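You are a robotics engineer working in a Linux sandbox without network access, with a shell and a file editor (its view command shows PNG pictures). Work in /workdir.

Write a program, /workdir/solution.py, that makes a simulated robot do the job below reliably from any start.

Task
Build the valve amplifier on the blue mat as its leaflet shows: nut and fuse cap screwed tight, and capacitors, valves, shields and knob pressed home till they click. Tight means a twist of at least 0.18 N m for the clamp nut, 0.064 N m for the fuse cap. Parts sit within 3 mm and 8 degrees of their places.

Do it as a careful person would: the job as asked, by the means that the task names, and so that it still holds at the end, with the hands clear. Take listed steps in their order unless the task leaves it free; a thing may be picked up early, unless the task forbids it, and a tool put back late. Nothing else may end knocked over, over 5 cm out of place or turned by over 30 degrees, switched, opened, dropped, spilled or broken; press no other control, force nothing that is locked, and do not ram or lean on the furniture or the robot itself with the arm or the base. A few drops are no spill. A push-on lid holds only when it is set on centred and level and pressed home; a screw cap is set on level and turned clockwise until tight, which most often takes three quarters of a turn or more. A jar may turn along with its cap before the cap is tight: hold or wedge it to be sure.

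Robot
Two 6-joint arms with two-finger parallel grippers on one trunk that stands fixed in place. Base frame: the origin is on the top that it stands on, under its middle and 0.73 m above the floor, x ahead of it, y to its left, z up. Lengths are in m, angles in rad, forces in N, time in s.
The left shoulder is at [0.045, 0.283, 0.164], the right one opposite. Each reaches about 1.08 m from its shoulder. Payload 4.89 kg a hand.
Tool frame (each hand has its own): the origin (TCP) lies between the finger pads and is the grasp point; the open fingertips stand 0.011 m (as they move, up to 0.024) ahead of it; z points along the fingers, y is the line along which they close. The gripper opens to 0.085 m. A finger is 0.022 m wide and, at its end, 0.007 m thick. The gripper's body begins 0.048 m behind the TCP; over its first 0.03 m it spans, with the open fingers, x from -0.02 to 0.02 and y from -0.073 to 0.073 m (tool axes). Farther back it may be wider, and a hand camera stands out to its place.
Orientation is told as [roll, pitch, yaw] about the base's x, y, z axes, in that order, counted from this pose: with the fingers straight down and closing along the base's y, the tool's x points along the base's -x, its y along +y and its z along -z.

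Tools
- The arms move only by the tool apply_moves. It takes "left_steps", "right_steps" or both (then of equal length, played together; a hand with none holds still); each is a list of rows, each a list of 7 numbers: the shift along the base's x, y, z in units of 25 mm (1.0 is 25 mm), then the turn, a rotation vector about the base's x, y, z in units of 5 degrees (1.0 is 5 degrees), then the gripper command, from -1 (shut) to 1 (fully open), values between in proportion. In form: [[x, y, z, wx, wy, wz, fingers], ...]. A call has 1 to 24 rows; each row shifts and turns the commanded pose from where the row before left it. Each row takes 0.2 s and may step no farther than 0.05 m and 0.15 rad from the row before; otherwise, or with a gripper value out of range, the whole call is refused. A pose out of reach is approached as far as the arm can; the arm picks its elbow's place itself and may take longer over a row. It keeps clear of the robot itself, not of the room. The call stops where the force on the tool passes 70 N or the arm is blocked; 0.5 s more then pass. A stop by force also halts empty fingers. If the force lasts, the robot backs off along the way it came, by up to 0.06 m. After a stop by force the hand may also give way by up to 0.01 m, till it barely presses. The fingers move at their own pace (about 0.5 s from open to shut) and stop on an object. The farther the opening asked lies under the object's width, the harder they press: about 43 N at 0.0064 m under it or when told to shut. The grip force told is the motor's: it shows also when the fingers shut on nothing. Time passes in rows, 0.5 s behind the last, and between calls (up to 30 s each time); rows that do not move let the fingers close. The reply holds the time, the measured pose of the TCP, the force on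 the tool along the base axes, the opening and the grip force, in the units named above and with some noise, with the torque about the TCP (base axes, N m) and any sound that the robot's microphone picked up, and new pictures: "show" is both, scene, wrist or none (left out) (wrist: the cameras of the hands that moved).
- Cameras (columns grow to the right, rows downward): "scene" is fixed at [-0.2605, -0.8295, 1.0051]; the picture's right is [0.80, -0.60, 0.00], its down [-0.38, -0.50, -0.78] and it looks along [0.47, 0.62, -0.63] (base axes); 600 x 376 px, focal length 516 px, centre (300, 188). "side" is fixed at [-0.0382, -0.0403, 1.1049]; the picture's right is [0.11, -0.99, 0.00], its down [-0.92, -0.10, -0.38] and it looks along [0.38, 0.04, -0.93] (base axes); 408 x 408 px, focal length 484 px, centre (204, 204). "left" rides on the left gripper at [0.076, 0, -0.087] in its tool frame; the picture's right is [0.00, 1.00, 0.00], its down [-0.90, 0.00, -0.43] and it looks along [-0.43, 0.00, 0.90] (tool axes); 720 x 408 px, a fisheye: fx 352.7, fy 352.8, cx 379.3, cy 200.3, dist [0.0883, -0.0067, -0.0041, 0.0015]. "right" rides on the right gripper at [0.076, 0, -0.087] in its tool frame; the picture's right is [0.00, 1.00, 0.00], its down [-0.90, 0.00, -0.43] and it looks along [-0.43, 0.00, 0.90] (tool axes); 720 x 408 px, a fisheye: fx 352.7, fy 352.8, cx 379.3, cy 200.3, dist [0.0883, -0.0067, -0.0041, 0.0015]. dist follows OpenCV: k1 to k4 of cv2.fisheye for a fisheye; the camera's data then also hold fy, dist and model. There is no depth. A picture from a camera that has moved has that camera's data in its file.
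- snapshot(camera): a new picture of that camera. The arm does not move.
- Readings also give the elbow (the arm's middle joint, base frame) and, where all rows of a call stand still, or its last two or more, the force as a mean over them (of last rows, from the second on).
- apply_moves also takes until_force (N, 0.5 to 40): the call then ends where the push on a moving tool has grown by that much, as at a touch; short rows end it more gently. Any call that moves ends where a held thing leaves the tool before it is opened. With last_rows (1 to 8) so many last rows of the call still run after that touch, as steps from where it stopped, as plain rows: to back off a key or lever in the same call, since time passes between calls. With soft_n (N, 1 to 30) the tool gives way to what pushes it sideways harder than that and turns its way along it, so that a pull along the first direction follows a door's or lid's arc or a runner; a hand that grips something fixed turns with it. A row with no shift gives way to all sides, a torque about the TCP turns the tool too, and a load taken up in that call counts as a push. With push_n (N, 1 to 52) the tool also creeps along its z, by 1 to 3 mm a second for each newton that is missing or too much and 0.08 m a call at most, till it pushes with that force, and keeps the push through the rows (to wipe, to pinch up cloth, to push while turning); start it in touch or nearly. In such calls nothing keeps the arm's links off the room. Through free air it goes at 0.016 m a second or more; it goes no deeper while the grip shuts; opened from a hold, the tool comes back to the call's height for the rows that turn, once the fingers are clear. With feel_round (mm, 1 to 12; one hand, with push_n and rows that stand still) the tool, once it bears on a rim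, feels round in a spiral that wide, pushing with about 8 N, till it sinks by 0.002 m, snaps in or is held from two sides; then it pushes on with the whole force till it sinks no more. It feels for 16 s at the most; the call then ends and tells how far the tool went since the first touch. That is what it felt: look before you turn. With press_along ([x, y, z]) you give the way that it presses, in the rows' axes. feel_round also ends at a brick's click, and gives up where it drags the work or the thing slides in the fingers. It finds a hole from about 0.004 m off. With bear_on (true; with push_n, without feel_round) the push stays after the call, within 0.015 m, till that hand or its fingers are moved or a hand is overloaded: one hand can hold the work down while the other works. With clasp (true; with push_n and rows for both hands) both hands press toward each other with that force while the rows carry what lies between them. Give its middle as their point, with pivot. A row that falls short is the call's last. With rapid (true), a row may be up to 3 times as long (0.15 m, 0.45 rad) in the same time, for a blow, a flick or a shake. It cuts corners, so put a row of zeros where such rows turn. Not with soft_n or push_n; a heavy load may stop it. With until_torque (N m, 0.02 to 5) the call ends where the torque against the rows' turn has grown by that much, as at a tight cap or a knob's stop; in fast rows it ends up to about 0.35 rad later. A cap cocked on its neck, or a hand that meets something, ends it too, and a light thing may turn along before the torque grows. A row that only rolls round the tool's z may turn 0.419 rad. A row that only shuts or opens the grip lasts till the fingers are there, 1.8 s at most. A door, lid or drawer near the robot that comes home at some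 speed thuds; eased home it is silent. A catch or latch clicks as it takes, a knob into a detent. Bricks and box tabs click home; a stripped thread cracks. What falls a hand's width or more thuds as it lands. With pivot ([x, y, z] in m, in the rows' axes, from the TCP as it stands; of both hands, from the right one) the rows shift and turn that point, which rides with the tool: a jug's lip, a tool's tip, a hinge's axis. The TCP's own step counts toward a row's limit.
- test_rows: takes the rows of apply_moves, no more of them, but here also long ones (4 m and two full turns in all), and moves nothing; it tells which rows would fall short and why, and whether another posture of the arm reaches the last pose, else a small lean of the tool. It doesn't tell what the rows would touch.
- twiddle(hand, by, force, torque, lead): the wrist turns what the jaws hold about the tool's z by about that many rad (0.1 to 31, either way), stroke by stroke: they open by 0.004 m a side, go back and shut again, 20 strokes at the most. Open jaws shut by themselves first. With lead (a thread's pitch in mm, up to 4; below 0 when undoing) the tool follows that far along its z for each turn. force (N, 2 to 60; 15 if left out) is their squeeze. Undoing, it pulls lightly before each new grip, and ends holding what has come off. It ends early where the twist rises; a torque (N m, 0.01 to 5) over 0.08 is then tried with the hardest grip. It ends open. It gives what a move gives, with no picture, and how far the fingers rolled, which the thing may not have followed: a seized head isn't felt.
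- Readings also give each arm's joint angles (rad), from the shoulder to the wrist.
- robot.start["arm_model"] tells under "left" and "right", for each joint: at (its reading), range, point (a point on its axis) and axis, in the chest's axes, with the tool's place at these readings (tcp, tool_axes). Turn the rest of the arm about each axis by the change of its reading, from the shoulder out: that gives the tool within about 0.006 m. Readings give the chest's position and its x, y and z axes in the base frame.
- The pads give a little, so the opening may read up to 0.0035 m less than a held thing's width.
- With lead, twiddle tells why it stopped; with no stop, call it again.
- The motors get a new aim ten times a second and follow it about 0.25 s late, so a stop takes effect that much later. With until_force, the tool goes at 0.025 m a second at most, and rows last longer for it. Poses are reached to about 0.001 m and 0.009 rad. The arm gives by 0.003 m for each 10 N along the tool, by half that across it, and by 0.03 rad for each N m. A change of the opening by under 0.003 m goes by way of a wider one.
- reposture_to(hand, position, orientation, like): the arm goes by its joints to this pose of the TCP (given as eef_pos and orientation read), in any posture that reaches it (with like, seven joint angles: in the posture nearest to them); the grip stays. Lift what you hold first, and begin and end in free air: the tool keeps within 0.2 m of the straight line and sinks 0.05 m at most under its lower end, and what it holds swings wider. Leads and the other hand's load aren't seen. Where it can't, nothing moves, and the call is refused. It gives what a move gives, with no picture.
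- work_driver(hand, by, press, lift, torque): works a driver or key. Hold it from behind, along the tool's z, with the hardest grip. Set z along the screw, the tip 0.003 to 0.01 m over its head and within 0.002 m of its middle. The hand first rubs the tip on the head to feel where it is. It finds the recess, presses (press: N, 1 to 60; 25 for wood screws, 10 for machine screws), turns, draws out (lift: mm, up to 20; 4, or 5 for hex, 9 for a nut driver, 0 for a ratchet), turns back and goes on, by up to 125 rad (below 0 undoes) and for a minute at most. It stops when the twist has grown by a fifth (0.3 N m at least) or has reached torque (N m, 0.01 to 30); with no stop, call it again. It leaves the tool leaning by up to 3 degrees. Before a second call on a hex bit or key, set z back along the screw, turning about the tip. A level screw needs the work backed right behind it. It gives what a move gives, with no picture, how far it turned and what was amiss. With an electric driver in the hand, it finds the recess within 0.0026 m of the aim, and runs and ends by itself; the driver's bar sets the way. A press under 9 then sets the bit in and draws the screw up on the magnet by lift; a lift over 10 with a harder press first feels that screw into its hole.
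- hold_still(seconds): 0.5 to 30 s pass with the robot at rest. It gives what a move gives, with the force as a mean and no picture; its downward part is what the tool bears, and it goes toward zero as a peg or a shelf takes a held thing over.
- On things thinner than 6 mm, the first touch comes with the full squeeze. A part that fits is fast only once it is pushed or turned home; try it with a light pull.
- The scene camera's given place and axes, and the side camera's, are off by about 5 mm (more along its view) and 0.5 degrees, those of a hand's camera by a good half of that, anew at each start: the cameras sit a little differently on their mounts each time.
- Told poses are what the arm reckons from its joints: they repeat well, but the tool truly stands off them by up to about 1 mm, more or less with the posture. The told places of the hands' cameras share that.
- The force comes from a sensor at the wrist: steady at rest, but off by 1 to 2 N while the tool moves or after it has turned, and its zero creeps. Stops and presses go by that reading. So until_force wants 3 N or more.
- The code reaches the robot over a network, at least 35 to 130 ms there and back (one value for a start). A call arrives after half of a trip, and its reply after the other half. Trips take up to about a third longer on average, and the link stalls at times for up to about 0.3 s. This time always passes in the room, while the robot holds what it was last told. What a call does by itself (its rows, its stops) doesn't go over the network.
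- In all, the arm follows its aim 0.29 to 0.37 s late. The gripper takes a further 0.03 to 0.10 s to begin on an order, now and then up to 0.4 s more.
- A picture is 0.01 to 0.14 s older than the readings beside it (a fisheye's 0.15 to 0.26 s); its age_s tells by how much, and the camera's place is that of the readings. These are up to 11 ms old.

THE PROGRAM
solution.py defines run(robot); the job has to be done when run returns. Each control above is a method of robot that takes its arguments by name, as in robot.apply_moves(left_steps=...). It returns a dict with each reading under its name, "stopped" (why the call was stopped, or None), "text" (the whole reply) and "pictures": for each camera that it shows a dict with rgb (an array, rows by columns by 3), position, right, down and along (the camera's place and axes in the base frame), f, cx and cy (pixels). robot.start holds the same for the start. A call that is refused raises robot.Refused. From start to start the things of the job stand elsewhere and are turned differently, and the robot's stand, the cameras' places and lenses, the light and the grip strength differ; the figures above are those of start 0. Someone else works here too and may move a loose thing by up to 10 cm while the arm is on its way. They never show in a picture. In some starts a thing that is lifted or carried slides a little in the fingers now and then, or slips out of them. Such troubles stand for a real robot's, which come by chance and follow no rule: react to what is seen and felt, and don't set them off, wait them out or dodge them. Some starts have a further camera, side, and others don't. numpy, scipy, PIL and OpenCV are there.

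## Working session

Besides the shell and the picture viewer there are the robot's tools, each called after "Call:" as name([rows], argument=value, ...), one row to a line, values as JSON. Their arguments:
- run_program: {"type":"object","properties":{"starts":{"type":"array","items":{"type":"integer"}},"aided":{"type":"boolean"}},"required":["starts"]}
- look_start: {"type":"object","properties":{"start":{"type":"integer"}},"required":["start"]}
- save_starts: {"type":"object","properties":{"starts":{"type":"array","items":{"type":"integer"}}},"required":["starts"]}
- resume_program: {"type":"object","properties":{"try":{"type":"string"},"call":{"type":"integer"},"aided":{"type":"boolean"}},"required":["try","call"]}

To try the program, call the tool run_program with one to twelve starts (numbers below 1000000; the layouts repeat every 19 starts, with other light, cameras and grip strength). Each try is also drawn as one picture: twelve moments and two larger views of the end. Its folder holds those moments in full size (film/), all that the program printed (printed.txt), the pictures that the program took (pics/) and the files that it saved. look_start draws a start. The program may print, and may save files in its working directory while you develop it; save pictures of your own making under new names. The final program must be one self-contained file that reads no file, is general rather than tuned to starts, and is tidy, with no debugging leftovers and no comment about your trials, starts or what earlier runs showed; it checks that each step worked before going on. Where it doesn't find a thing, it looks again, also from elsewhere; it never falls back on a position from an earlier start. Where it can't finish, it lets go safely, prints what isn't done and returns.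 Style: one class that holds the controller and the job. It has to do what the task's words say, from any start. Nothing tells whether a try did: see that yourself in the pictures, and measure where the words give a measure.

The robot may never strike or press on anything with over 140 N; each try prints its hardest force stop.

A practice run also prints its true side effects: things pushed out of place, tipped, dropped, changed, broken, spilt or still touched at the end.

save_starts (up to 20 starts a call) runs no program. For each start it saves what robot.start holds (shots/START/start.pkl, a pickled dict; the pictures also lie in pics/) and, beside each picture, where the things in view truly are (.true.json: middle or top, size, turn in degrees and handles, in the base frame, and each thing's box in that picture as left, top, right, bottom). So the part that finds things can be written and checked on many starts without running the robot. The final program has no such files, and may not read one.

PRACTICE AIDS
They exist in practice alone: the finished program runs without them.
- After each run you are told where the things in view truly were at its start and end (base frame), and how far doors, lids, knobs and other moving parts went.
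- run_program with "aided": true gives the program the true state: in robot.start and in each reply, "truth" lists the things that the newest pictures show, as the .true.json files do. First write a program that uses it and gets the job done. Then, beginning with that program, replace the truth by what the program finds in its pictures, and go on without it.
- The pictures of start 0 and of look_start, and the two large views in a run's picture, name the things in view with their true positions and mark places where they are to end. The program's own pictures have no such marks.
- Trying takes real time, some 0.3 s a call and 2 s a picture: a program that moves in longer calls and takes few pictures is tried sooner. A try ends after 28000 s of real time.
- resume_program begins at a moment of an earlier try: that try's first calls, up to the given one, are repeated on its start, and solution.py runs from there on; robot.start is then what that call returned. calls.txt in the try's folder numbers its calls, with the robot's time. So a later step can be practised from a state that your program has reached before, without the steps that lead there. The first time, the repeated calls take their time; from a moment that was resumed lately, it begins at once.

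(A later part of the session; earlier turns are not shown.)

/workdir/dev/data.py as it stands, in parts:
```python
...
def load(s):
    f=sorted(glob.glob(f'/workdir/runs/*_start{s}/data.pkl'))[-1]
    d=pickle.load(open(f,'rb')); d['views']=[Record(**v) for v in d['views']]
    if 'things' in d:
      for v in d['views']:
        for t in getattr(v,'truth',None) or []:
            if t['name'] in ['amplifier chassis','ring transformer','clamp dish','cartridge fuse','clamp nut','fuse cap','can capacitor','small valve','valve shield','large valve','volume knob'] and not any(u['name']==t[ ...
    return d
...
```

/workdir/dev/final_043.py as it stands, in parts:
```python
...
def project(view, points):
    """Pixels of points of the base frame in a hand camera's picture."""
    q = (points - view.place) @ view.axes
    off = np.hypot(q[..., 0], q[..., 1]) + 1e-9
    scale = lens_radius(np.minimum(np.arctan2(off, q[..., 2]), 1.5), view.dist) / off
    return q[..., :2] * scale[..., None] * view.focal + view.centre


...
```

Call:
run_program(starts=[231,233,237,240,245,246])

```text
start 231: the program ran to its end; ended at 1313 s after 511 calls; force stops 0; side effects: none; picture: runs/043_start231/film.png
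truly, at the start (base frame, m): amplifier chassis middle [0.225, 0.035, 0.045], turned 172.0 degrees; ring transformer middle [0.297, 0.269, 0.014], turned 35.0 degrees; clamp dish middle [0.211, 0.224, 0.006], turned 175.0 degrees; cartridge fuse middle [0.431, -0.165, 0.022], turned -90.0 degrees; clamp nut middle [0.14, 0.185, 0.01], turned 122.0 degrees; fuse cap middle [0.375, -0.212, 0.015], turned -137.0 degrees; can capacitor middle [0.236, -0.097, 0.023], turned 78.0 degrees; can capacitor middle [0.413, -0.35, 0.023], turned 115.0 degrees; small valve middle [0.397, 0.156, 0.028], turned 46.0 degrees; small valve middle [0.291, 0.154, 0.028], turned 9.0 degrees; valve shield middle [0.351, -0.28, 0.024], turned 46.0 degrees; valve shield middle [0.18, -0.376, 0.022], turned -75.0 degrees; large valve middle [0.347, -0.118, 0.039], turned 143.0 degrees; large valve middle [0.257, -0.184, 0.039], turned 167.0 degrees; volume knob middle [0.289, -0.104, 0.011], turned 171.0 degrees; amplifier leaflet middle [0.63, -0.037, 0.133], turned -87.0 degrees
truly, at the end (base frame, m): amplifier chassis middle [0.224, 0.032, 0.045], turned 173.0 degrees; ring transformer middle [0.208, 0.005, 0.06], turned 11.0 degrees; clamp dish middle [0.207, 0.003, 0.078], turned 111.0 degrees; clamp nut middle [0.208, 0.004, 0.087], turned 44.0 degrees; fuse cap middle [0.12, 0.011, 0.068], turned 35.0 degrees; can capacitor middle [0.328, -0.02, 0.068], turned 74.0 degrees; can capacitor middle [0.28, -0.013, 0.068], turned 154.0 degrees; small valve middle [0.178, 0.072, 0.071], turned 52.0 degrees; small valve middle [0.277, 0.059, 0.072], turned -9.0 degrees; valve shield middle [0.277, 0.059, 0.069], turned 84.0 degrees; valve shield middle [0.178, 0.072, 0.068], turned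 47.0 degrees; large valve middle [0.333, 0.051, 0.084], turned 134.0 degrees; large valve middle [0.123, 0.079, 0.082], turned 176.0 degrees; volume knob middle [0.229, 0.072, 0.058], turned 154.0 degrees
The amplifier is built.

start 233: the program ran to its end; ended at 1254 s after 501 calls; force stops 0; side effects: none; picture: runs/043_start233/film.png
truly, at the start (base frame, m): amplifier chassis middle [0.241, 0.145, 0.046], turned -90.0 degrees; ring transformer middle [0.098, 0.157, 0.014], turned -55.0 degrees; clamp dish middle [0.346, 0.348, 0.007], turned -97.0 degrees; cartridge fuse middle [0.381, 0.035, 0.022], turned -90.0 degrees; clamp nut middle [0.197, 0.387, 0.012], turned -114.0 degrees; fuse cap middle [0.418, -0.022, 0.015], turned -72.0 degrees; can capacitor middle [0.309, -0.147, 0.023], turned 18.0 degrees; can capacitor middle [-0.027, 0.08, 0.021], turned -137.0 degrees; small valve middle [0.346, 0.252, 0.028], turned 50.0 degrees; small valve middle [0.219, 0.338, 0.028], turned -126.0 degrees; valve shield middle [0.085, 0.004, 0.022], turned 161.0 degrees; valve shield middle [0.22, -0.079, 0.024], turned -7.0 degrees; large valve middle [0.279, 0.377, 0.039], turned -132.0 degrees; large valve middle [0.298, 0.472, 0.037], turned -57.0 degrees; volume knob middle [0.429, 0.27, 0.011], turned -106.0 degrees; amplifier leaflet middle [0.576, 0.124, 0.133], turned -92.0 degrees
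truly, at the end (base frame, m): amplifier chassis middle [0.241, 0.145, 0.046], turned -90.0 degrees; ring transformer middle [0.271, 0.134, 0.061], turned -32.0 degrees; clamp dish middle [0.27, 0.133, 0.079], turned -79.0 degrees; clamp nut middle [0.271, 0.133, 0.088], turned 100.0 degrees; fuse cap middle [0.276, 0.045, 0.07], turned -36.0 degrees; can capacitor middle [0.279, 0.255, 0.068], turned 91.0 degrees; can capacitor middle [0.279, 0.207, 0.068], turned -125.0 degrees; small valve middle [0.208, 0.195, 0.073], turned 5.0 degrees; small valve middle [0.208, 0.095, 0.073], turned -144.0 degrees; valve shield middle [0.208, 0.195, 0.069], turned -92.0 degrees; valve shield middle [0.208, 0.095, 0.069], turned 6.0 degrees; large valve middle [0.208, 0.251, 0.084], turned -63.0 degrees; large valve middle [0.208, 0.039, 0.084], turned -146.0 degrees; volume knob middle [0.201, 0.145, 0.059], turned -164.0 degrees
The amplifier is built.

start 237: the program ran to its end; ended at 1726 s after 718 calls; force stops 0; side effects: none; picture: runs/043_start237/film.png
truly, at the start (base frame, m): amplifier chassis middle [0.241, -0.005, 0.046], turned -90.0 degrees; ring transformer middle [0.094, 0.258, 0.014], turned 137.0 degrees; clamp dish middle [0.283, 0.21, 0.007], turned -54.0 degrees; cartridge fuse middle [0.381, -0.115, 0.022], turned -90.0 degrees; clamp nut middle [0.337, 0.111, 0.012], turned 107.0 degrees; fuse cap middle [0.469, -0.303, 0.015], turned 132.0 degrees; can capacitor middle [0.274, -0.193, 0.023], turned -40.0 degrees; can capacitor middle [0.086, -0.007, 0.021], turned -18.0 degrees; small valve middle [0.163, -0.207, 0.028], turned -112.0 degrees; small valve middle [0.212, -0.318, 0.012], turned 178.0 degrees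; valve shield middle [0.16, -0.292, 0.023], turned 159.0 degrees; valve shield middle [0.139, -0.019, 0.023], turned 88.0 degrees; large valve middle [0.374, -0.172, 0.039], turned 178.0 degrees; large valve middle [0.363, 0.308, 0.037], turned -43.0 degrees; volume knob middle [0.429, -0.23, 0.011], turned 74.0 degrees; amplifier leaflet middle [0.584, 0.023, 0.133], turned -88.0 degrees
truly, at the end (base frame, m): amplifier chassis middle [0.241, -0.004, 0.046], turned -90.0 degrees; ring transformer middle [0.271, -0.016, 0.061], turned 88.0 degrees; clamp dish middle [0.272, -0.016, 0.079], turned -74.0 degrees; clamp nut middle [0.271, -0.016, 0.088], turned -44.0 degrees; fuse cap middle [0.276, -0.104, 0.07], turned 109.0 degrees; can capacitor middle [0.279, 0.106, 0.068], turned 48.0 degrees; can capacitor middle [0.279, 0.058, 0.068], turned -55.0 degrees; small valve middle [0.208, 0.046, 0.073], turned -109.0 degrees; small valve middle [0.208, -0.054, 0.073], turned -144.0 degrees; valve shield middle [0.208, 0.046, 0.069], turned -159.0 degrees; valve shield middle [0.208, -0.054, 0.069], turned 50.0 degrees; large valve middle [0.208, 0.102, 0.084], turned 172.0 degrees; large valve middle [0.208, -0.11, 0.084], turned -131.0 degrees; volume knob middle [0.201, -0.004, 0.059], turned 45.0 degrees
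The amplifier is built.

start 240: the program ran to its end; ended at 1226 s after 500 calls; force stops 0; side effects: none; picture: runs/043_start240/film.png
truly, at the start (base frame, m): amplifier chassis middle [0.291, -0.055, 0.046], turned -90.0 degrees; ring transformer middle [0.279, 0.156, 0.016], turned 179.0 degrees; clamp dish middle [0.088, -0.046, 0.005], turned 95.0 degrees; cartridge fuse middle [0.431, -0.165, 0.022], turned -90.0 degrees; clamp nut middle [0.415, 0.136, 0.012], turned -44.0 degrees; fuse cap middle [0.48, -0.109, 0.015], turned 35.0 degrees; can capacitor middle [0.149, 0.032, 0.021], turned 167.0 degrees; can capacitor middle [0.323, -0.269, 0.023], turned -1.0 degrees; small valve middle [0.477, 0.133, 0.028], turned -35.0 degrees; small valve middle [0.396, 0.004, 0.028], turned 1.0 degrees; valve shield middle [0.099, -0.126, 0.022], turned -108.0 degrees; valve shield middle [0.371, -0.238, 0.024], turned -15.0 degrees; large valve middle [0.49, 0.082, 0.039], turned -153.0 degrees; large valve middle [0.348, 0.135, 0.039], turned 103.0 degrees; volume knob middle [0.476, 0.013, 0.011], turned -146.0 degrees; amplifier leaflet middle [0.631, -0.083, 0.133], turned -88.0 degrees
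truly, at the end (base frame, m): amplifier chassis middle [0.29, -0.055, 0.046], turned -90.0 degrees; ring transformer middle [0.319, -0.068, 0.061], turned 99.0 degrees; clamp dish middle [0.32, -0.067, 0.079], turned 143.0 degrees; cartridge fuse middle [0.325, -0.155, 0.063], turned -90.0 degrees; clamp nut middle [0.32, -0.068, 0.088], turned 3.0 degrees; fuse cap middle [0.325, -0.156, 0.07], turned 41.0 degrees; can capacitor middle [0.328, 0.006, 0.068], turned 155.0 degrees; can capacitor middle [0.328, 0.054, 0.068], turned 40.0 degrees; small valve middle [0.257, -0.105, 0.073], turned -84.0 degrees; small valve middle [0.257, -0.005, 0.073], turned 58.0 degrees; valve shield middle [0.257, -0.005, 0.069], turned -116.0 degrees; valve shield middle [0.257, -0.105, 0.069], turned 24.0 degrees; large valve middle [0.257, -0.161, 0.084], turned -149.0 degrees; large valve middle [0.257, 0.051, 0.084], turned 112.0 degrees; volume knob middle [0.25, -0.055, 0.059], turned -38.0 degrees
The amplifier is built.

start 245: the program ran to its end; ended at 1184 s after 484 calls; force stops 0; side effects: none; picture: runs/043_start245/film.png
truly, at the start (base frame, m): amplifier chassis middle [0.287, 0.126, 0.046], turned -89.0 degrees; ring transformer middle [0.297, 0.495, 0.014], turned -76.0 degrees; clamp dish middle [0.141, 0.276, 0.005], turned -62.0 degrees; cartridge fuse middle [0.431, 0.035, 0.022], turned -90.0 degrees; clamp nut middle [0.374, 0.326, 0.012], turned -169.0 degrees; fuse cap middle [0.474, -0.024, 0.015], turned -101.0 degrees; can capacitor middle [0.226, -0.145, 0.023], turned 36.0 degrees; can capacitor middle [0.357, -0.149, 0.023], turned 130.0 degrees; small valve middle [0.385, 0.451, 0.01], turned 174.0 degrees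; small valve middle [0.493, 0.236, 0.028], turned 143.0 degrees; valve shield middle [0.168, -0.064, 0.022], turned 53.0 degrees; valve shield middle [0.139, 0.089, 0.022], turned -64.0 degrees; large valve middle [0.468, 0.027, 0.039], turned 28.0 degrees; large valve middle [0.396, 0.211, 0.039], turned 149.0 degrees; volume knob middle [0.289, -0.082, 0.011], turned -173.0 degrees; amplifier leaflet middle [0.636, 0.247, 0.133], turned -89.0 degrees
truly, at the end (base frame, m): amplifier chassis middle [0.286, 0.126, 0.046], turned -89.0 degrees; ring transformer middle [0.316, 0.114, 0.061], turned -155.0 degrees; clamp dish middle [0.316, 0.115, 0.079], turned -114.0 degrees; cartridge fuse middle [0.323, 0.027, 0.063], turned -35.0 degrees; clamp nut middle [0.316, 0.114, 0.088], turned 154.0 degrees; fuse cap middle [0.323, 0.027, 0.07], turned -156.0 degrees; can capacitor middle [0.322, 0.237, 0.068], turned -16.0 degrees; can capacitor middle [0.323, 0.189, 0.068], turned -123.0 degrees; small valve middle [0.252, 0.175, 0.073], turned -109.0 degrees; small valve middle [0.254, 0.075, 0.073], turned 85.0 degrees; valve shield middle [0.252, 0.175, 0.069], turned 88.0 degrees; valve shield middle [0.254, 0.075, 0.069], turned -28.0 degrees; large valve middle [0.255, 0.019, 0.084], turned 14.0 degrees; large valve middle [0.251, 0.231, 0.084], turned 118.0 degrees; volume knob middle [0.246, 0.125, 0.059], turned 169.0 degrees
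The amplifier is built.

start 246: the program ran to its end; ended at 1170 s after 495 calls; force stops 0; side effects: none; picture: runs/043_start246/film.png
truly, at the start (base frame, m): amplifier chassis middle [0.291, 0.045, 0.046], turned -90.0 degrees; ring transformer middle [0.113, 0.046, 0.014], turned -21.0 degrees; clamp dish middle [0.358, 0.311, 0.007], turned 73.0 degrees; cartridge fuse middle [0.431, -0.065, 0.022], turned -90.0 degrees; clamp nut middle [0.49, 0.243, 0.012], turned 49.0 degrees; fuse cap middle [0.486, -0.207, 0.015], turned -105.0 degrees; can capacitor middle [0.328, -0.241, 0.023], turned -135.0 degrees; can capacitor middle [0.065, -0.165, 0.021], turned 91.0 degrees; small valve middle [0.37, 0.397, 0.026], turned 147.0 degrees; small valve middle [0.424, 0.273, 0.028], turned -68.0 degrees; valve shield middle [0.07, -0.076, 0.022], turned 50.0 degrees; valve shield middle [0.344, -0.138, 0.024], turned -153.0 degrees; large valve middle [0.417, -0.152, 0.039], turned 65.0 degrees; large valve middle [0.127, -0.048, 0.037], turned -16.0 degrees; volume knob middle [0.387, 0.037, 0.011], turned 79.0 degrees; keypad leaflet middle [0.63, -0.52, 0.133], turned -90.0 degrees
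truly, at the end (base frame, m): amplifier chassis middle [0.291, 0.045, 0.046], turned -90.0 degrees; ring transformer middle [0.321, 0.033, 0.061], turned -84.0 degrees; clamp dish middle [0.322, 0.034, 0.079], turned 16.0 degrees; clamp nut middle [0.321, 0.034, 0.088], turned -9.0 degrees; fuse cap middle [0.327, -0.054, 0.07], turned -86.0 degrees; can capacitor middle [0.329, 0.108, 0.068], turned -169.0 degrees; can capacitor middle [0.329, 0.156, 0.068], turned 130.0 degrees; small valve middle [0.258, -0.005, 0.073], turned 26.0 degrees; small valve middle [0.258, 0.095, 0.073], turned -67.0 degrees; valve shield middle [0.258, 0.095, 0.069], turned 176.0 degrees; valve shield middle [0.258, -0.005, 0.069], turned -142.0 degrees; large valve middle [0.259, -0.061, 0.084], turned 56.0 degrees; large valve middle [0.258, 0.151, 0.084], turned -9.0 degrees; volume knob middle [0.251, 0.045, 0.059], turned 22.0 degrees
The amplifier is built.
```

```bash
cd /workdir; md5sum solution.py
```

```text
50c6410b7615c3716c884cdb33befa74  solution.py
```

Call:
run_program(starts=[232,234,236,239,242,244])

```text
start 232: the program ran to its end; ended at 1576 s after 620 calls; force stops 0; side effects: none; picture: runs/044_start232/film.png
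truly, at the start (base frame, m): amplifier chassis middle [0.241, -0.005, 0.046], turned -90.0 degrees; ring transformer middle [0.392, 0.337, 0.014], turned 125.0 degrees; clamp dish middle [0.22, 0.325, 0.005], turned -138.0 degrees; cartridge fuse middle [0.381, -0.115, 0.022], turned -90.0 degrees; clamp nut middle [0.163, 0.175, 0.012], turned 3.0 degrees; fuse cap middle [0.328, -0.091, 0.013], turned -161.0 degrees; can capacitor middle [0.141, -0.214, 0.022], turned -163.0 degrees; can capacitor middle [0.114, -0.034, 0.021], turned -119.0 degrees; small valve middle [0.09, 0.074, 0.026], turned 158.0 degrees; small valve middle [0.429, -0.162, 0.028], turned -94.0 degrees; valve shield middle [0.319, -0.183, 0.024], turned -42.0 degrees; valve shield middle [0.221, -0.231, 0.024], turned -16.0 degrees; large valve middle [0.331, -0.041, 0.016], turned -24.0 degrees; large valve middle [0.102, -0.116, 0.037], turned -30.0 degrees; volume knob middle [0.359, 0.193, 0.011], turned 17.0 degrees; amplifier leaflet middle [0.578, 0.018, 0.133], turned -90.0 degrees
truly, at the end (base frame, m): amplifier chassis middle [0.24, -0.005, 0.046], turned -90.0 degrees; ring transformer middle [0.271, -0.018, 0.061], turned 115.0 degrees; clamp dish middle [0.271, -0.017, 0.079], turned -157.0 degrees; cartridge fuse middle [0.275, -0.106, 0.063], turned -131.0 degrees; clamp nut middle [0.27, -0.017, 0.088], turned -67.0 degrees; fuse cap middle [0.275, -0.105, 0.07], turned -23.0 degrees; can capacitor middle [0.278, 0.057, 0.068], turned 166.0 degrees; can capacitor middle [0.278, 0.105, 0.068], turned 111.0 degrees; small valve middle [0.207, 0.045, 0.073], turned 149.0 degrees; small valve middle [0.207, -0.055, 0.073], turned -58.0 degrees; valve shield middle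 [0.207, 0.045, 0.069], turned 44.0 degrees; valve shield middle [0.207, -0.055, 0.069], turned 7.0 degrees; large valve middle [0.207, -0.111, 0.084], turned -56.0 degrees; large valve middle [0.207, 0.101, 0.084], turned -21.0 degrees; volume knob middle [0.2, -0.005, 0.059], turned 70.0 degrees
The amplifier is built.

start 234: the program ran to its end; ended at 1310 s after 544 calls; force stops 0; side effects: none; picture: runs/044_start234/film.png
truly, at the start (base frame, m): amplifier chassis middle [0.257, -0.004, 0.046], turned -87.0 degrees; ring transformer middle [0.064, 0.11, 0.014], turned -120.0 degrees; clamp dish middle [0.379, 0.235, 0.007], turned -170.0 degrees; cartridge fuse middle [0.381, -0.115, 0.022], turned -90.0 degrees; clamp nut middle [0.309, 0.225, 0.012], turned -56.0 degrees; fuse cap middle [0.367, -0.297, 0.015], turned 170.0 degrees; can capacitor middle [0.214, -0.215, 0.023], turned 9.0 degrees; can capacitor middle [0.097, -0.184, 0.021], turned 64.0 degrees; small valve middle [0.375, -0.203, 0.028], turned -29.0 degrees; small valve middle [0.43, 0.101, 0.028], turned 37.0 degrees; valve shield middle [0.146, -0.238, 0.024], turned -160.0 degrees; valve shield middle [0.116, -0.053, 0.022], turned 81.0 degrees; large valve middle [0.235, 0.19, 0.039], turned -97.0 degrees; large valve middle [0.058, -0.066, 0.037], turned -112.0 degrees; volume knob middle [0.279, -0.241, 0.011], turned -129.0 degrees; amplifier leaflet middle [0.586, -0.007, 0.133], turned -89.0 degrees
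truly, at the end (base frame, m): amplifier chassis middle [0.256, -0.004, 0.046], turned -87.0 degrees; ring transformer middle [0.286, -0.014, 0.061], turned 145.0 degrees; clamp dish middle [0.287, -0.015, 0.079], turned 149.0 degrees; clamp nut middle [0.286, -0.014, 0.088], turned -115.0 degrees; fuse cap middle [0.295, -0.102, 0.07], turned 176.0 degrees; can capacitor middle [0.291, 0.06, 0.068], turned 40.0 degrees; can capacitor middle [0.289, 0.108, 0.068], turned 81.0 degrees; small valve middle [0.221, 0.045, 0.073], turned 27.0 degrees; small valve middle [0.225, -0.055, 0.073], turned -35.0 degrees; valve shield middle [0.221, 0.045, 0.069], turned -91.0 degrees; valve shield middle [0.225, -0.055, 0.069], turned -143.0 degrees; large valve middle [0.218, 0.101, 0.084], turned -123.0 degrees; large valve middle [0.228, -0.111, 0.084], turned -168.0 degrees; volume knob middle [0.216, -0.005, 0.059], turned -26.0 degrees
The amplifier is built.

start 236: the program ran to its end; ended at 1104 s after 447 calls; force stops 0; side effects: none; picture: runs/044_start236/film.png
truly, at the start (base frame, m): amplifier chassis middle [0.267, 0.098, 0.046], turned -85.0 degrees; ring transformer middle [0.127, 0.058, 0.015], turned -8.0 degrees; clamp dish middle [0.115, 0.257, 0.005], turned -10.0 degrees; cartridge fuse middle [0.381, -0.015, 0.022], turned -90.0 degrees; clamp nut middle [0.326, 0.32, 0.012], turned -175.0 degrees; fuse cap middle [0.439, 0.134, 0.015], turned -130.0 degrees; can capacitor middle [0.421, -0.131, 0.023], turned -45.0 degrees; can capacitor middle [0.063, -0.121, 0.021], turned -3.0 degrees; small valve middle [0.428, 0.193, 0.028], turned 172.0 degrees; small valve middle [0.263, -0.094, 0.028], turned 132.0 degrees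; valve shield middle [0.141, -0.065, 0.023], turned 56.0 degrees; valve shield middle [0.299, -0.19, 0.024], turned -156.0 degrees; large valve middle [0.425, -0.032, 0.039], turned -114.0 degrees; large valve middle [0.21, -0.111, 0.039], turned -88.0 degrees; volume knob middle [0.118, -0.133, 0.009], turned 33.0 degrees; amplifier leaflet middle [0.578, 0.028, 0.133], turned -90.0 degrees
truly, at the end (base frame, m): amplifier chassis middle [0.267, 0.098, 0.046], turned -85.0 degrees; ring transformer middle [0.297, 0.088, 0.061], turned -40.0 degrees; clamp dish middle [0.298, 0.088, 0.079], turned -28.0 degrees; cartridge fuse middle [0.31, 0.001, 0.063], turned -30.0 degrees; clamp nut middle [0.297, 0.088, 0.088], turned 149.0 degrees; fuse cap middle [0.309, 0.001, 0.07], turned -178.0 degrees; can capacitor middle [0.3, 0.163, 0.068], turned 17.0 degrees; can capacitor middle [0.296, 0.211, 0.068], turned 29.0 degrees; small valve middle [0.238, 0.046, 0.073], turned -146.0 degrees; small valve middle [0.23, 0.145, 0.073], turned 150.0 degrees; valve shield middle [0.23, 0.145, 0.069], turned 119.0 degrees; valve shield middle [0.238, 0.046, 0.069], turned -79.0 degrees; large valve middle [0.242, -0.01, 0.084], turned -101.0 degrees; large valve middle [0.225, 0.201, 0.084], turned -61.0 degrees; volume knob middle [0.227, 0.095, 0.059], turned 39.0 degrees
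The amplifier is built.

start 239: the program ran to its end; ended at 1175 s after 456 calls; force stops 0; side effects: none; picture: runs/044_start239/film.png
truly, at the start (base frame, m): amplifier chassis middle [0.297, 0.058, 0.046], turned -90.0 degrees; ring transformer middle [0.314, 0.256, 0.016], turned -151.0 degrees; clamp dish middle [0.406, 0.355, 0.005], turned -87.0 degrees; cartridge fuse middle [0.431, -0.065, 0.022], turned -90.0 degrees; clamp nut middle [0.238, 0.251, 0.012], turned 169.0 degrees; fuse cap middle [0.202, -0.263, 0.015], turned 179.0 degrees; can capacitor middle [0.107, -0.125, 0.021], turned -162.0 degrees; can capacitor middle [0.352, -0.124, 0.023], turned 46.0 degrees; small valve middle [0.092, -0.001, 0.026], turned 40.0 degrees; small valve middle [0.485, 0.022, 0.028], turned 95.0 degrees; valve shield middle [0.492, -0.052, 0.024], turned 149.0 degrees; valve shield middle [0.508, -0.212, 0.024], turned 143.0 degrees; large valve middle [0.108, 0.128, 0.037], turned -67.0 degrees; large valve middle [0.467, -0.128, 0.039], turned -127.0 degrees; volume knob middle [0.438, -0.189, 0.011], turned 144.0 degrees; amplifier leaflet middle [0.63, 0.045, 0.133], turned -90.0 degrees
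truly, at the end (base frame, m): amplifier chassis middle [0.297, 0.058, 0.046], turned -91.0 degrees; ring transformer middle [0.327, 0.045, 0.061], turned -127.0 degrees; clamp dish middle [0.327, 0.045, 0.079], turned -143.0 degrees; cartridge fuse middle [0.331, -0.042, 0.063], turned -60.0 degrees; clamp nut middle [0.327, 0.046, 0.088], turned 113.0 degrees; fuse cap middle [0.331, -0.042, 0.07], turned -141.0 degrees; can capacitor middle [0.336, 0.168, 0.068], turned -156.0 degrees; can capacitor middle [0.335, 0.12, 0.068], turned 33.0 degrees; small valve middle [0.264, 0.108, 0.073], turned 16.0 degrees; small valve middle [0.263, 0.008, 0.073], turned 155.0 degrees; valve shield middle [0.264, 0.108, 0.069], turned -175.0 degrees; valve shield middle [0.263, 0.008, 0.069], turned -171.0 degrees; large valve middle [0.265, 0.164, 0.084], turned -72.0 degrees; large valve middle [0.263, -0.048, 0.084], turned -93.0 degrees; volume knob middle [0.257, 0.058, 0.059], turned -114.0 degrees
The amplifier is built.

start 242: the program ran to its end; ended at 1272 s after 539 calls; force stops 0; side effects: none; picture: runs/044_start242/film.png
truly, at the start (base frame, m): amplifier chassis middle [0.291, 0.145, 0.046], turned -90.0 degrees; ring transformer middle [0.269, 0.339, 0.016], turned 6.0 degrees; clamp dish middle [0.122, 0.138, 0.005], turned 160.0 degrees; cartridge fuse middle [0.431, 0.035, 0.022], turned -90.0 degrees; clamp nut middle [0.465, 0.266, 0.012], turned -35.0 degrees; fuse cap middle [0.36, -0.028, 0.015], turned -72.0 degrees; can capacitor middle [0.481, -0.092, 0.023], turned 123.0 degrees; can capacitor middle [0.476, -0.019, 0.023], turned -74.0 degrees; small valve middle [0.482, 0.356, 0.028], turned -92.0 degrees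; small valve middle [0.208, -0.101, 0.028], turned 152.0 degrees; valve shield middle [0.376, -0.076, 0.024], turned 154.0 degrees; valve shield middle [0.274, -0.07, 0.024], turned 179.0 degrees; large valve middle [0.304, 0.463, 0.037], turned -39.0 degrees; large valve middle [0.371, 0.323, 0.039], turned 100.0 degrees; volume knob middle [0.106, -0.015, 0.009], turned 138.0 degrees; key switch middle [0.471, -0.19, 0.011], turned -90.0 degrees
truly, at the end (base frame, m): amplifier chassis middle [0.29, 0.145, 0.046], turned -90.0 degrees; ring transformer middle [0.321, 0.133, 0.061], turned -4.0 degrees; clamp dish middle [0.32, 0.134, 0.079], turned 142.0 degrees; clamp nut middle [0.32, 0.133, 0.088], turned 160.0 degrees; fuse cap middle [0.325, 0.045, 0.07], turned -62.0 degrees; can capacitor middle [0.328, 0.207, 0.068], turned -158.0 degrees; can capacitor middle [0.329, 0.255, 0.068], turned 15.0 degrees; small valve middle [0.257, 0.096, 0.073], turned -145.0 degrees; small valve middle [0.257, 0.196, 0.073], turned -149.0 degrees; valve shield middle [0.257, 0.196, 0.069], turned -169.0 degrees; valve shield middle [0.257, 0.096, 0.069], turned -167.0 degrees; large valve middle [0.257, 0.04, 0.084], turned -154.0 degrees; large valve middle [0.258, 0.252, 0.084], turned 21.0 degrees; volume knob middle [0.25, 0.146, 0.059], turned 122.0 degrees
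The amplifier is built.

start 244: the program ran to its end; ended at 1093 s after 437 calls; force stops 0; side effects: none; picture: runs/044_start244/film.png
truly, at the start (base frame, m): amplifier chassis middle [0.287, 0.05, 0.046], turned -89.0 degrees; ring transformer middle [0.14, -0.008, 0.014], turned -132.0 degrees; clamp dish middle [0.472, 0.3, 0.007], turned -5.0 degrees; cartridge fuse middle [0.431, -0.065, 0.022], turned -90.0 degrees; clamp nut middle [0.289, 0.28, 0.012], turned -169.0 degrees; fuse cap middle [0.397, -0.17, 0.015], turned -150.0 degrees; can capacitor middle [0.046, -0.179, 0.021], turned -177.0 degrees; can capacitor middle [0.336, -0.24, 0.023], turned -149.0 degrees; small valve middle [0.472, 0.224, 0.028], turned -113.0 degrees; small valve middle [0.143, 0.222, 0.026], turned -90.0 degrees; valve shield middle [0.116, 0.082, 0.022], turned -160.0 degrees; valve shield middle [0.302, -0.15, 0.024], turned 83.0 degrees; large valve middle [0.387, 0.242, 0.039], turned -46.0 degrees; large valve middle [0.392, 0.009, 0.039], turned -98.0 degrees; volume knob middle [0.498, 0.154, 0.011], turned 90.0 degrees; amplifier leaflet middle [0.63, 0.045, 0.133], turned -90.0 degrees
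truly, at the end (base frame, m): amplifier chassis middle [0.287, 0.05, 0.046], turned -90.0 degrees; ring transformer middle [0.317, 0.038, 0.061], turned 133.0 degrees; clamp dish middle [0.318, 0.038, 0.079], turned -2.0 degrees; clamp nut middle [0.317, 0.038, 0.088], turned 130.0 degrees; fuse cap middle [0.323, -0.05, 0.07], turned -159.0 degrees; can capacitor middle [0.324, 0.16, 0.068], turned -128.0 degrees; can capacitor middle [0.325, 0.112, 0.068], turned -120.0 degrees; small valve middle [0.254, -0.001, 0.073], turned -95.0 degrees; small valve middle [0.254, 0.099, 0.073], turned -167.0 degrees; valve shield middle [0.254, 0.099, 0.069], turned 157.0 degrees; valve shield middle [0.254, -0.001, 0.069], turned 110.0 degrees; large valve middle [0.255, -0.057, 0.084], turned -48.0 degrees; large valve middle [0.253, 0.155, 0.084], turned -55.0 degrees; volume knob middle [0.247, 0.049, 0.059], turned -163.0 degrees
The amplifier is built.
```

```bash
cd /workdir; python3 - <<'E'
import glob,os,cv2,json,numpy as np,re,sys
sys.path.insert(0,'dev'); from core import project,Record
CAP={231:(.12,.011),233:(.276,.045),237:(.276,-.104),246:(.327,-.054),234:(.295,-.102),242:(.325,.045),244:(.323,-.05),232:(.275,-.105)}
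T=[];E=[];G=[]
for d in sorted(glob.glob('runs/04[34]_*')):
    s=int(d[-3:]); L=[l.split() for l in open(d+'/calls.txt') if l[0].isdigit()]
    seq=''.join(l[3][0] for l in L); S=[i for i,c in enumerate(seq) if c=='s']
    F=sorted((f for f in glob.glob(d+'/pics/*.png') if '/000_' not in f),key=lambda f:int(os.path.basename(f).split('_')[0]))
    J=[json.load(open(f[:-3]+'json')) for f in F]
    hi=[j['position'][2]>0.28 for j in J]
    starts=[k for k in range(20,len(F)-6) if all(hi[k:k+6]) and not hi[k-1] and not any(hi[k-3:k])]
    print(s,'twiddles',seq.count('t'),'re-surveys:',[(S[k]+1,'moves since last picture',seq[S[k-1]:S[k]].count('a')) for k in starts])
    for k in starts:
        ims=[cv2.resize(cv2.imread(f)[60:360,200:560],(240,200)) for f in F[k-2:k]]; im=np.hstack(ims); cv2.putText(im,f'{s}:{S[k]+1}',(4,18),0,.6,(0,255,255),2); G.append(im)
    if s in CAP:
        tw=[i for i,c in enumerate(seq) if c=='t']; gap=[(a,b) for a,b in zip(tw,tw[1:]) if b-a>10][-1]
        for out,k in ((T,max(k for k,i in enumerate(S) if i<gap[1])),(E,max(k for k,i in enumerate(S) if i<tw[0]))):
            j=J[k]; v=Record(place=np.array(j['position']),axes=np.column_stack([j['right'],j['down'],j['along']]),dist=j['dist'],focal=np.array([j['f'],j['fy']]),centre=np.array([j['cx'],j['cy']]))
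            c=project(v,np.array([*CAP[s],0.067])); im=cv2.resize(cv2.getRectSubPix(cv2.imread(F[k]),(80,80),tuple(map(float,c))),(180,180)); cv2.putText(im,str(s),(4,18),0,.6,(0,255,255),2); out.append(im)
while len(G)%3: G.append(G[0]*0)
os.remove('pics/a.png'); cv2.imwrite('pics/a.png',np.vstack([np.hstack(E),np.hstack(T)]+[np.hstack(G[i:i+3]) for i in range(0,len(G),3)]))
E
```

```text
231 twiddles 43 re-surveys: []
233 twiddles 22 re-surveys: []
237 twiddles 22 re-surveys: [(183, 'moves since last picture', 7)]
240 twiddles 22 re-surveys: [(369, 'moves since last picture', 3)]
245 twiddles 22 re-surveys: []
246 twiddles 22 re-surveys: []
232 twiddles 22 re-surveys: []
234 twiddles 22 re-surveys: [(80, 'moves since last picture', 8)]
236 twiddles 22 re-surveys: []
239 twiddles 25 re-surveys: []
242 twiddles 22 re-surveys: [(99, 'moves since last picture', 2)]
244 twiddles 23 re-surveys: []
```

View /workdir/pics/a.png

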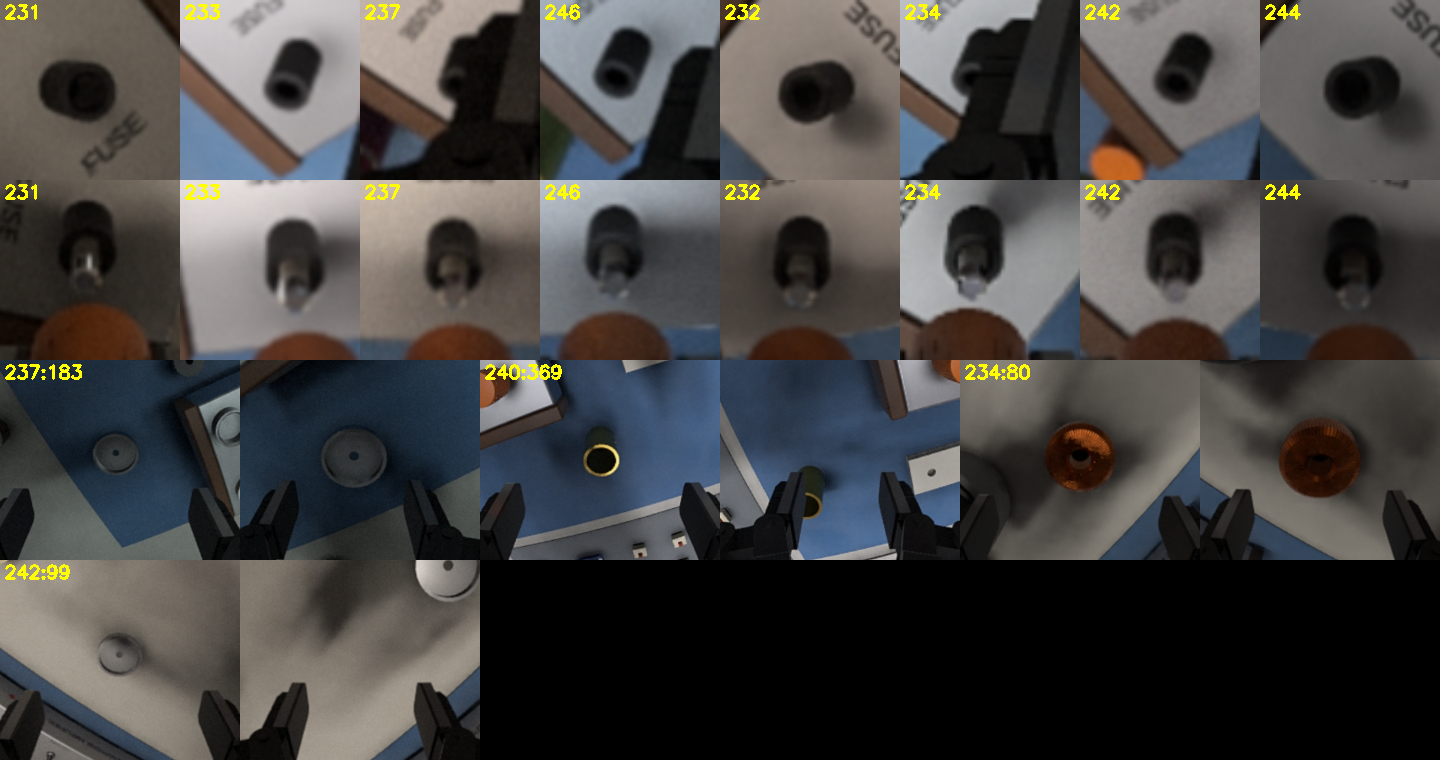

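View /workdir/runs/043_start237/film.png

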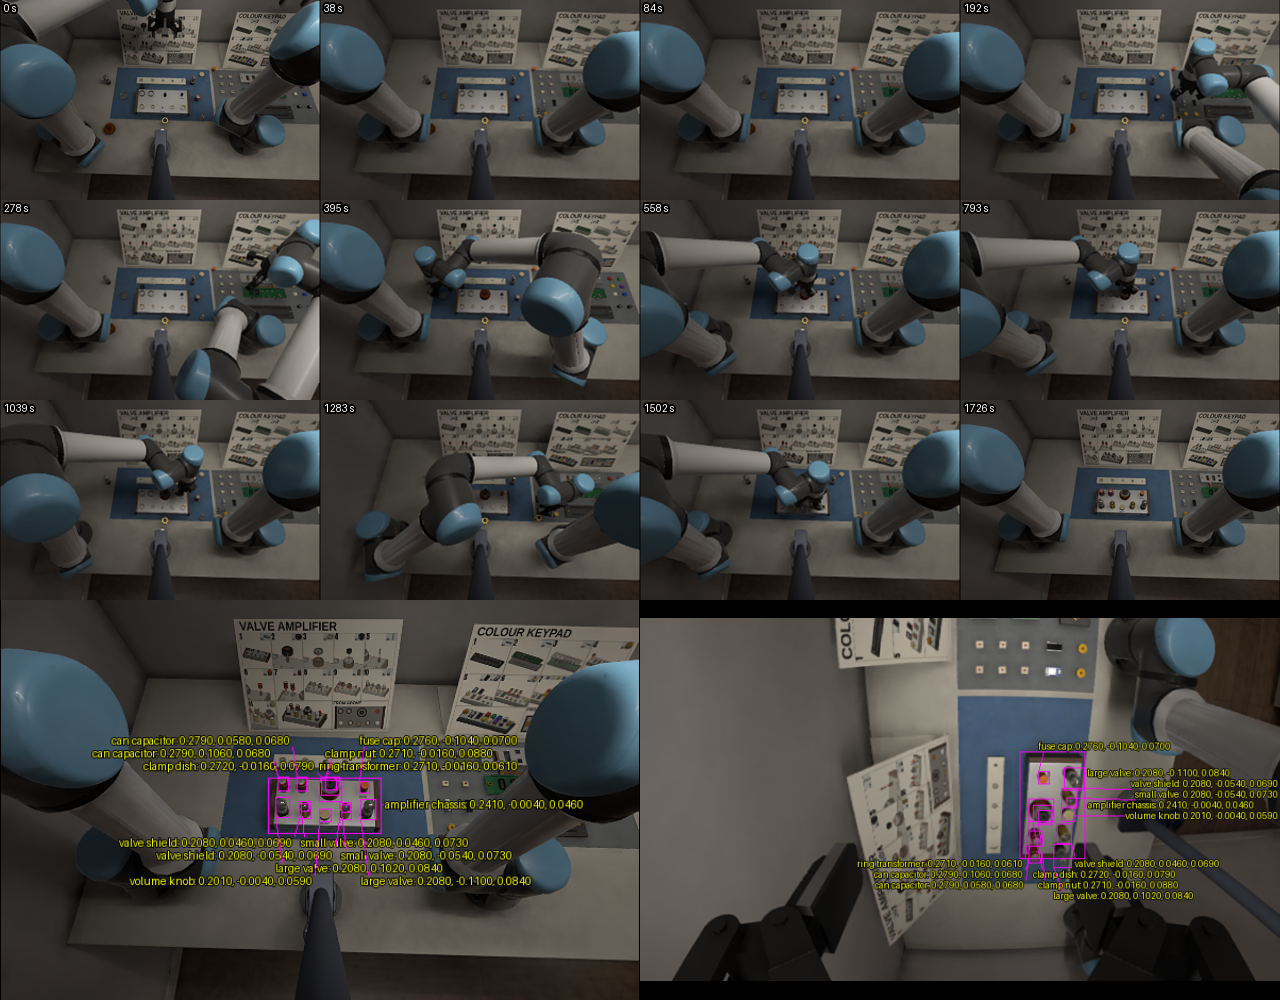

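```bash
cd /workdir; sed -n '70,80p' runs/044_start234/calls.txt | tr '\n' '|'; echo; sed -n '174,183p' runs/043_start237/calls.txt | tr '\n' '|'; cat > solution.py <<'E'
def run(robot):
    print({k: v for k, v in robot.start.items() if any(w in k for w in ("width", "eef", "heard", "stopped"))})
E
```

```text
70 146.5 s snapshot|71 149.6 s apply_moves|72 151.9 s apply_moves|73 153.2 s apply_moves|74 154.5 s apply_moves|75 156.2 s apply_moves|76 157.3 s apply_moves|77 161.9 s apply_moves|78 165.1 s apply_moves|79 166.4 s hold_still|80 166.4 s snapshot|
174 395.5 s snapshot|175 398.4 s apply_moves|176 400.2 s apply_moves|177 402.0 s apply_moves|178 404.5 s apply_moves|179 405.6 s apply_moves|180 410.2 s apply_moves|181 413.6 s apply_moves|182 414.9 s hold_still|183 415.0 s snapshot|
```

Call:
resume_program(try="044_start234", call=73)

```text
start 234: the program ran to its end; ended at 153 s after 0 calls; force stops 0; side effects: none; picture: runs/045_start234/film.png
truly, at the start (base frame, m): amplifier chassis middle [0.257, -0.004, 0.046], turned -87.0 degrees; ring transformer middle [0.064, 0.11, 0.014], turned -120.0 degrees; clamp dish middle [0.379, 0.235, 0.007], turned -170.0 degrees; cartridge fuse middle [0.381, -0.115, 0.022], turned -90.0 degrees; clamp nut middle [0.309, 0.225, 0.012], turned -56.0 degrees; fuse cap middle [0.367, -0.297, 0.015], turned 170.0 degrees; can capacitor middle [0.214, -0.215, 0.023], turned 9.0 degrees; can capacitor middle [0.097, -0.184, 0.021], turned 64.0 degrees; small valve middle [0.375, -0.203, 0.028], turned -29.0 degrees; small valve middle [0.43, 0.101, 0.028], turned 37.0 degrees; valve shield middle [0.146, -0.238, 0.024], turned -160.0 degrees; valve shield middle [0.116, -0.053, 0.022], turned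 81.0 degrees; large valve middle [0.235, 0.19, 0.039], turned -97.0 degrees; large valve middle [0.058, -0.066, 0.037], turned -112.0 degrees; volume knob middle [0.279, -0.241, 0.011], turned -129.0 degrees; amplifier leaflet middle [0.586, -0.007, 0.133], turned -89.0 degrees
truly, at the end (base frame, m): amplifier chassis middle [0.257, -0.004, 0.046], turned -87.0 degrees; ring transformer middle [0.099, 0.027, 0.014], turned -127.0 degrees; clamp dish middle [0.379, 0.235, 0.007], turned -170.0 degrees; cartridge fuse middle [0.381, -0.115, 0.022], turned -90.0 degrees; clamp nut middle [0.309, 0.225, 0.012], turned -56.0 degrees; fuse cap middle [0.367, -0.297, 0.015], turned 170.0 degrees; can capacitor middle [0.214, -0.215, 0.023], turned 9.0 degrees; can capacitor middle [0.097, -0.184, 0.021], turned 64.0 degrees; small valve middle [0.375, -0.203, 0.028], turned -29.0 degrees; small valve middle [0.43, 0.101, 0.028], turned 37.0 degrees; valve shield middle [0.146, -0.238, 0.024], turned -160.0 degrees; valve shield middle [0.116, -0.053, 0.022], turned 81.0 degrees; large valve middle [0.235, 0.19, 0.039], turned -97.0 degrees; large valve middle [0.058, -0.066, 0.037], turned -112.0 degrees; volume knob middle [0.279, -0.241, 0.011], turned -129.0 degrees
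{'stopped': None, 'left_eef_pos': [0.4398, 0.2918, 0.6444], 'left_gripper_width': 0.0853, 'right_eef_pos': [0.0644, 0.1106, 0.027], 'right_gripper_width': 0.0}
```

Call:
resume_program(try="043_start237", call=177)

```text
start 237: the program ran to its end; ended at 402 s after 0 calls; force stops 0; side effects: va dish is still touched; picture: runs/046_start237/film.png
truly, at the start (base frame, m): amplifier chassis middle [0.241, -0.005, 0.046], turned -90.0 degrees; ring transformer middle [0.094, 0.258, 0.014], turned 137.0 degrees; clamp dish middle [0.283, 0.21, 0.007], turned -54.0 degrees; cartridge fuse middle [0.381, -0.115, 0.022], turned -90.0 degrees; clamp nut middle [0.337, 0.111, 0.012], turned 107.0 degrees; fuse cap middle [0.469, -0.303, 0.015], turned 132.0 degrees; can capacitor middle [0.274, -0.193, 0.023], turned -40.0 degrees; can capacitor middle [0.086, -0.007, 0.021], turned -18.0 degrees; small valve middle [0.163, -0.207, 0.028], turned -112.0 degrees; small valve middle [0.212, -0.318, 0.012], turned 178.0 degrees; valve shield middle [0.16, -0.292, 0.023], turned 159.0 degrees; valve shield middle [0.139, -0.019, 0.023], turned 88.0 degrees; large valve middle [0.374, -0.172, 0.039], turned 178.0 degrees; large valve middle [0.363, 0.308, 0.037], turned -43.0 degrees; volume knob middle [0.429, -0.23, 0.011], turned 74.0 degrees; amplifier leaflet middle [0.584, 0.023, 0.133], turned -88.0 degrees
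truly, at the end (base frame, m): amplifier chassis middle [0.241, -0.005, 0.046], turned -90.0 degrees; ring transformer middle [0.271, -0.016, 0.061], turned 88.0 degrees; clamp dish middle [0.283, 0.21, 0.007], turned -54.0 degrees; cartridge fuse middle [0.381, -0.115, 0.022], turned -90.0 degrees; clamp nut middle [0.337, 0.111, 0.012], turned 107.0 degrees; fuse cap middle [0.469, -0.303, 0.015], turned 132.0 degrees; can capacitor middle [0.274, -0.193, 0.023], turned -40.0 degrees; can capacitor middle [0.086, -0.007, 0.021], turned -18.0 degrees; small valve middle [0.163, -0.207, 0.028], turned -112.0 degrees; small valve middle [0.212, -0.318, 0.012], turned 178.0 degrees; valve shield middle [0.16, -0.292, 0.023], turned 159.0 degrees; valve shield middle [0.139, -0.019, 0.023], turned 88.0 degrees; large valve middle [0.374, -0.172, 0.039], turned 178.0 degrees; large valve middle [0.363, 0.308, 0.037], turned -43.0 degrees; volume knob middle [0.429, -0.23, 0.011], turned 74.0 degrees; amplifier leaflet middle [0.584, 0.023, 0.133], turned -88.0 degrees
{'stopped': None, 'left_eef_pos': [0.4404, 0.2936, 0.6443], 'left_gripper_width': 0.0851, 'right_eef_pos': [0.2831, 0.21, 0.0268], 'right_gripper_width': 0.0455}
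```

```bash
cd /workdir; cp dev/final_043.py solution.py; cmp solution.py runs/044_start244/solution.py && cmp solution.py runs/043_start231/solution.py && md5sum solution.py
```

```text
50c6410b7615c3716c884cdb33befa74  solution.py
```

```bash
cd /workdir; cat > solution.py <<'E'
def run(robot):
    print({k: v for k, v in robot.start.items() if any(w in k for w in ("width", "eef", "heard", "stopped"))})
E
```

```text
(no output)
```

Call:
resume_program(try="043_start237", call=178)

```text
start 237: the program ran to its end; ended at 404 s after 0 calls; force stops 0; side effects: va dish is still touched; picture: runs/047_start237/film.png
truly, at the start (base frame, m): amplifier chassis middle [0.241, -0.005, 0.046], turned -90.0 degrees; ring transformer middle [0.094, 0.258, 0.014], turned 137.0 degrees; clamp dish middle [0.283, 0.21, 0.007], turned -54.0 degrees; cartridge fuse middle [0.381, -0.115, 0.022], turned -90.0 degrees; clamp nut middle [0.337, 0.111, 0.012], turned 107.0 degrees; fuse cap middle [0.469, -0.303, 0.015], turned 132.0 degrees; can capacitor middle [0.274, -0.193, 0.023], turned -40.0 degrees; can capacitor middle [0.086, -0.007, 0.021], turned -18.0 degrees; small valve middle [0.163, -0.207, 0.028], turned -112.0 degrees; small valve middle [0.212, -0.318, 0.012], turned 178.0 degrees; valve shield middle [0.16, -0.292, 0.023], turned 159.0 degrees; valve shield middle [0.139, -0.019, 0.023], turned 88.0 degrees; large valve middle [0.374, -0.172, 0.039], turned 178.0 degrees; large valve middle [0.363, 0.308, 0.037], turned -43.0 degrees; volume knob middle [0.429, -0.23, 0.011], turned 74.0 degrees; amplifier leaflet middle [0.584, 0.023, 0.133], turned -88.0 degrees
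truly, at the end (base frame, m): amplifier chassis middle [0.241, -0.005, 0.046], turned -90.0 degrees; ring transformer middle [0.271, -0.016, 0.061], turned 88.0 degrees; clamp dish middle [0.283, 0.21, 0.05], turned -54.0 degrees; clamp nut middle [0.337, 0.111, 0.012], turned 107.0 degrees; fuse cap middle [0.469, -0.303, 0.015], turned 132.0 degrees; can capacitor middle [0.274, -0.193, 0.023], turned -40.0 degrees; can capacitor middle [0.086, -0.007, 0.021], turned -18.0 degrees; small valve middle [0.163, -0.207, 0.028], turned -112.0 degrees; small valve middle [0.212, -0.318, 0.012], turned 178.0 degrees; valve shield middle [0.16, -0.292, 0.023], turned 159.0 degrees; valve shield middle [0.139, -0.019, 0.023], turned 88.0 degrees; large valve middle [0.374, -0.172, 0.039], turned 178.0 degrees; large valve middle [0.363, 0.308, 0.037], turned -43.0 degrees; volume knob middle [0.429, -0.23, 0.011], turned 74.0 degrees; amplifier leaflet middle [0.584, 0.023, 0.133], turned -88.0 degrees
{'stopped': None, 'left_eef_pos': [0.4404, 0.2936, 0.6443], 'left_gripper_width': 0.0851, 'right_eef_pos': [0.2829, 0.2102, 0.0705], 'right_gripper_width': 0.0455}
```

```bash
cd /workdir; cp dev/final_043.py solution.py; cmp solution.py runs/044_start244/solution.py && md5sum solution.py && python3 -c "import solution; print(solution.run)"; grep -c "^class " solution.py; grep -nE "pickle|imwrite|truth|[^_]open\(" solution.py
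```

```text
50c6410b7615c3716c884cdb33befa74  solution.py
<function run at 0x7f2feb6f54e0>
1
```

```bash
cd /workdir; python3 - <<'E'
import glob,os,cv2,numpy as np
d='runs/043_start237'; L=[l.split() for l in open(d+'/calls.txt') if l[0].isdigit()]
S=[int(l[0]) for l in L if l[3]=='snapshot']
F=sorted((f for f in glob.glob(d+'/pics/*.png') if '/000_' not in f),key=lambda f:int(os.path.basename(f).split('_')[0]))
k=S.index(183); os.remove('pics/a.png'); cv2.imwrite('pics/a.png',np.hstack([cv2.imread(F[2]),cv2.imread(F[k])]))
E
md5sum solution.py
```

```text
50c6410b7615c3716c884cdb33befa74  solution.py
```

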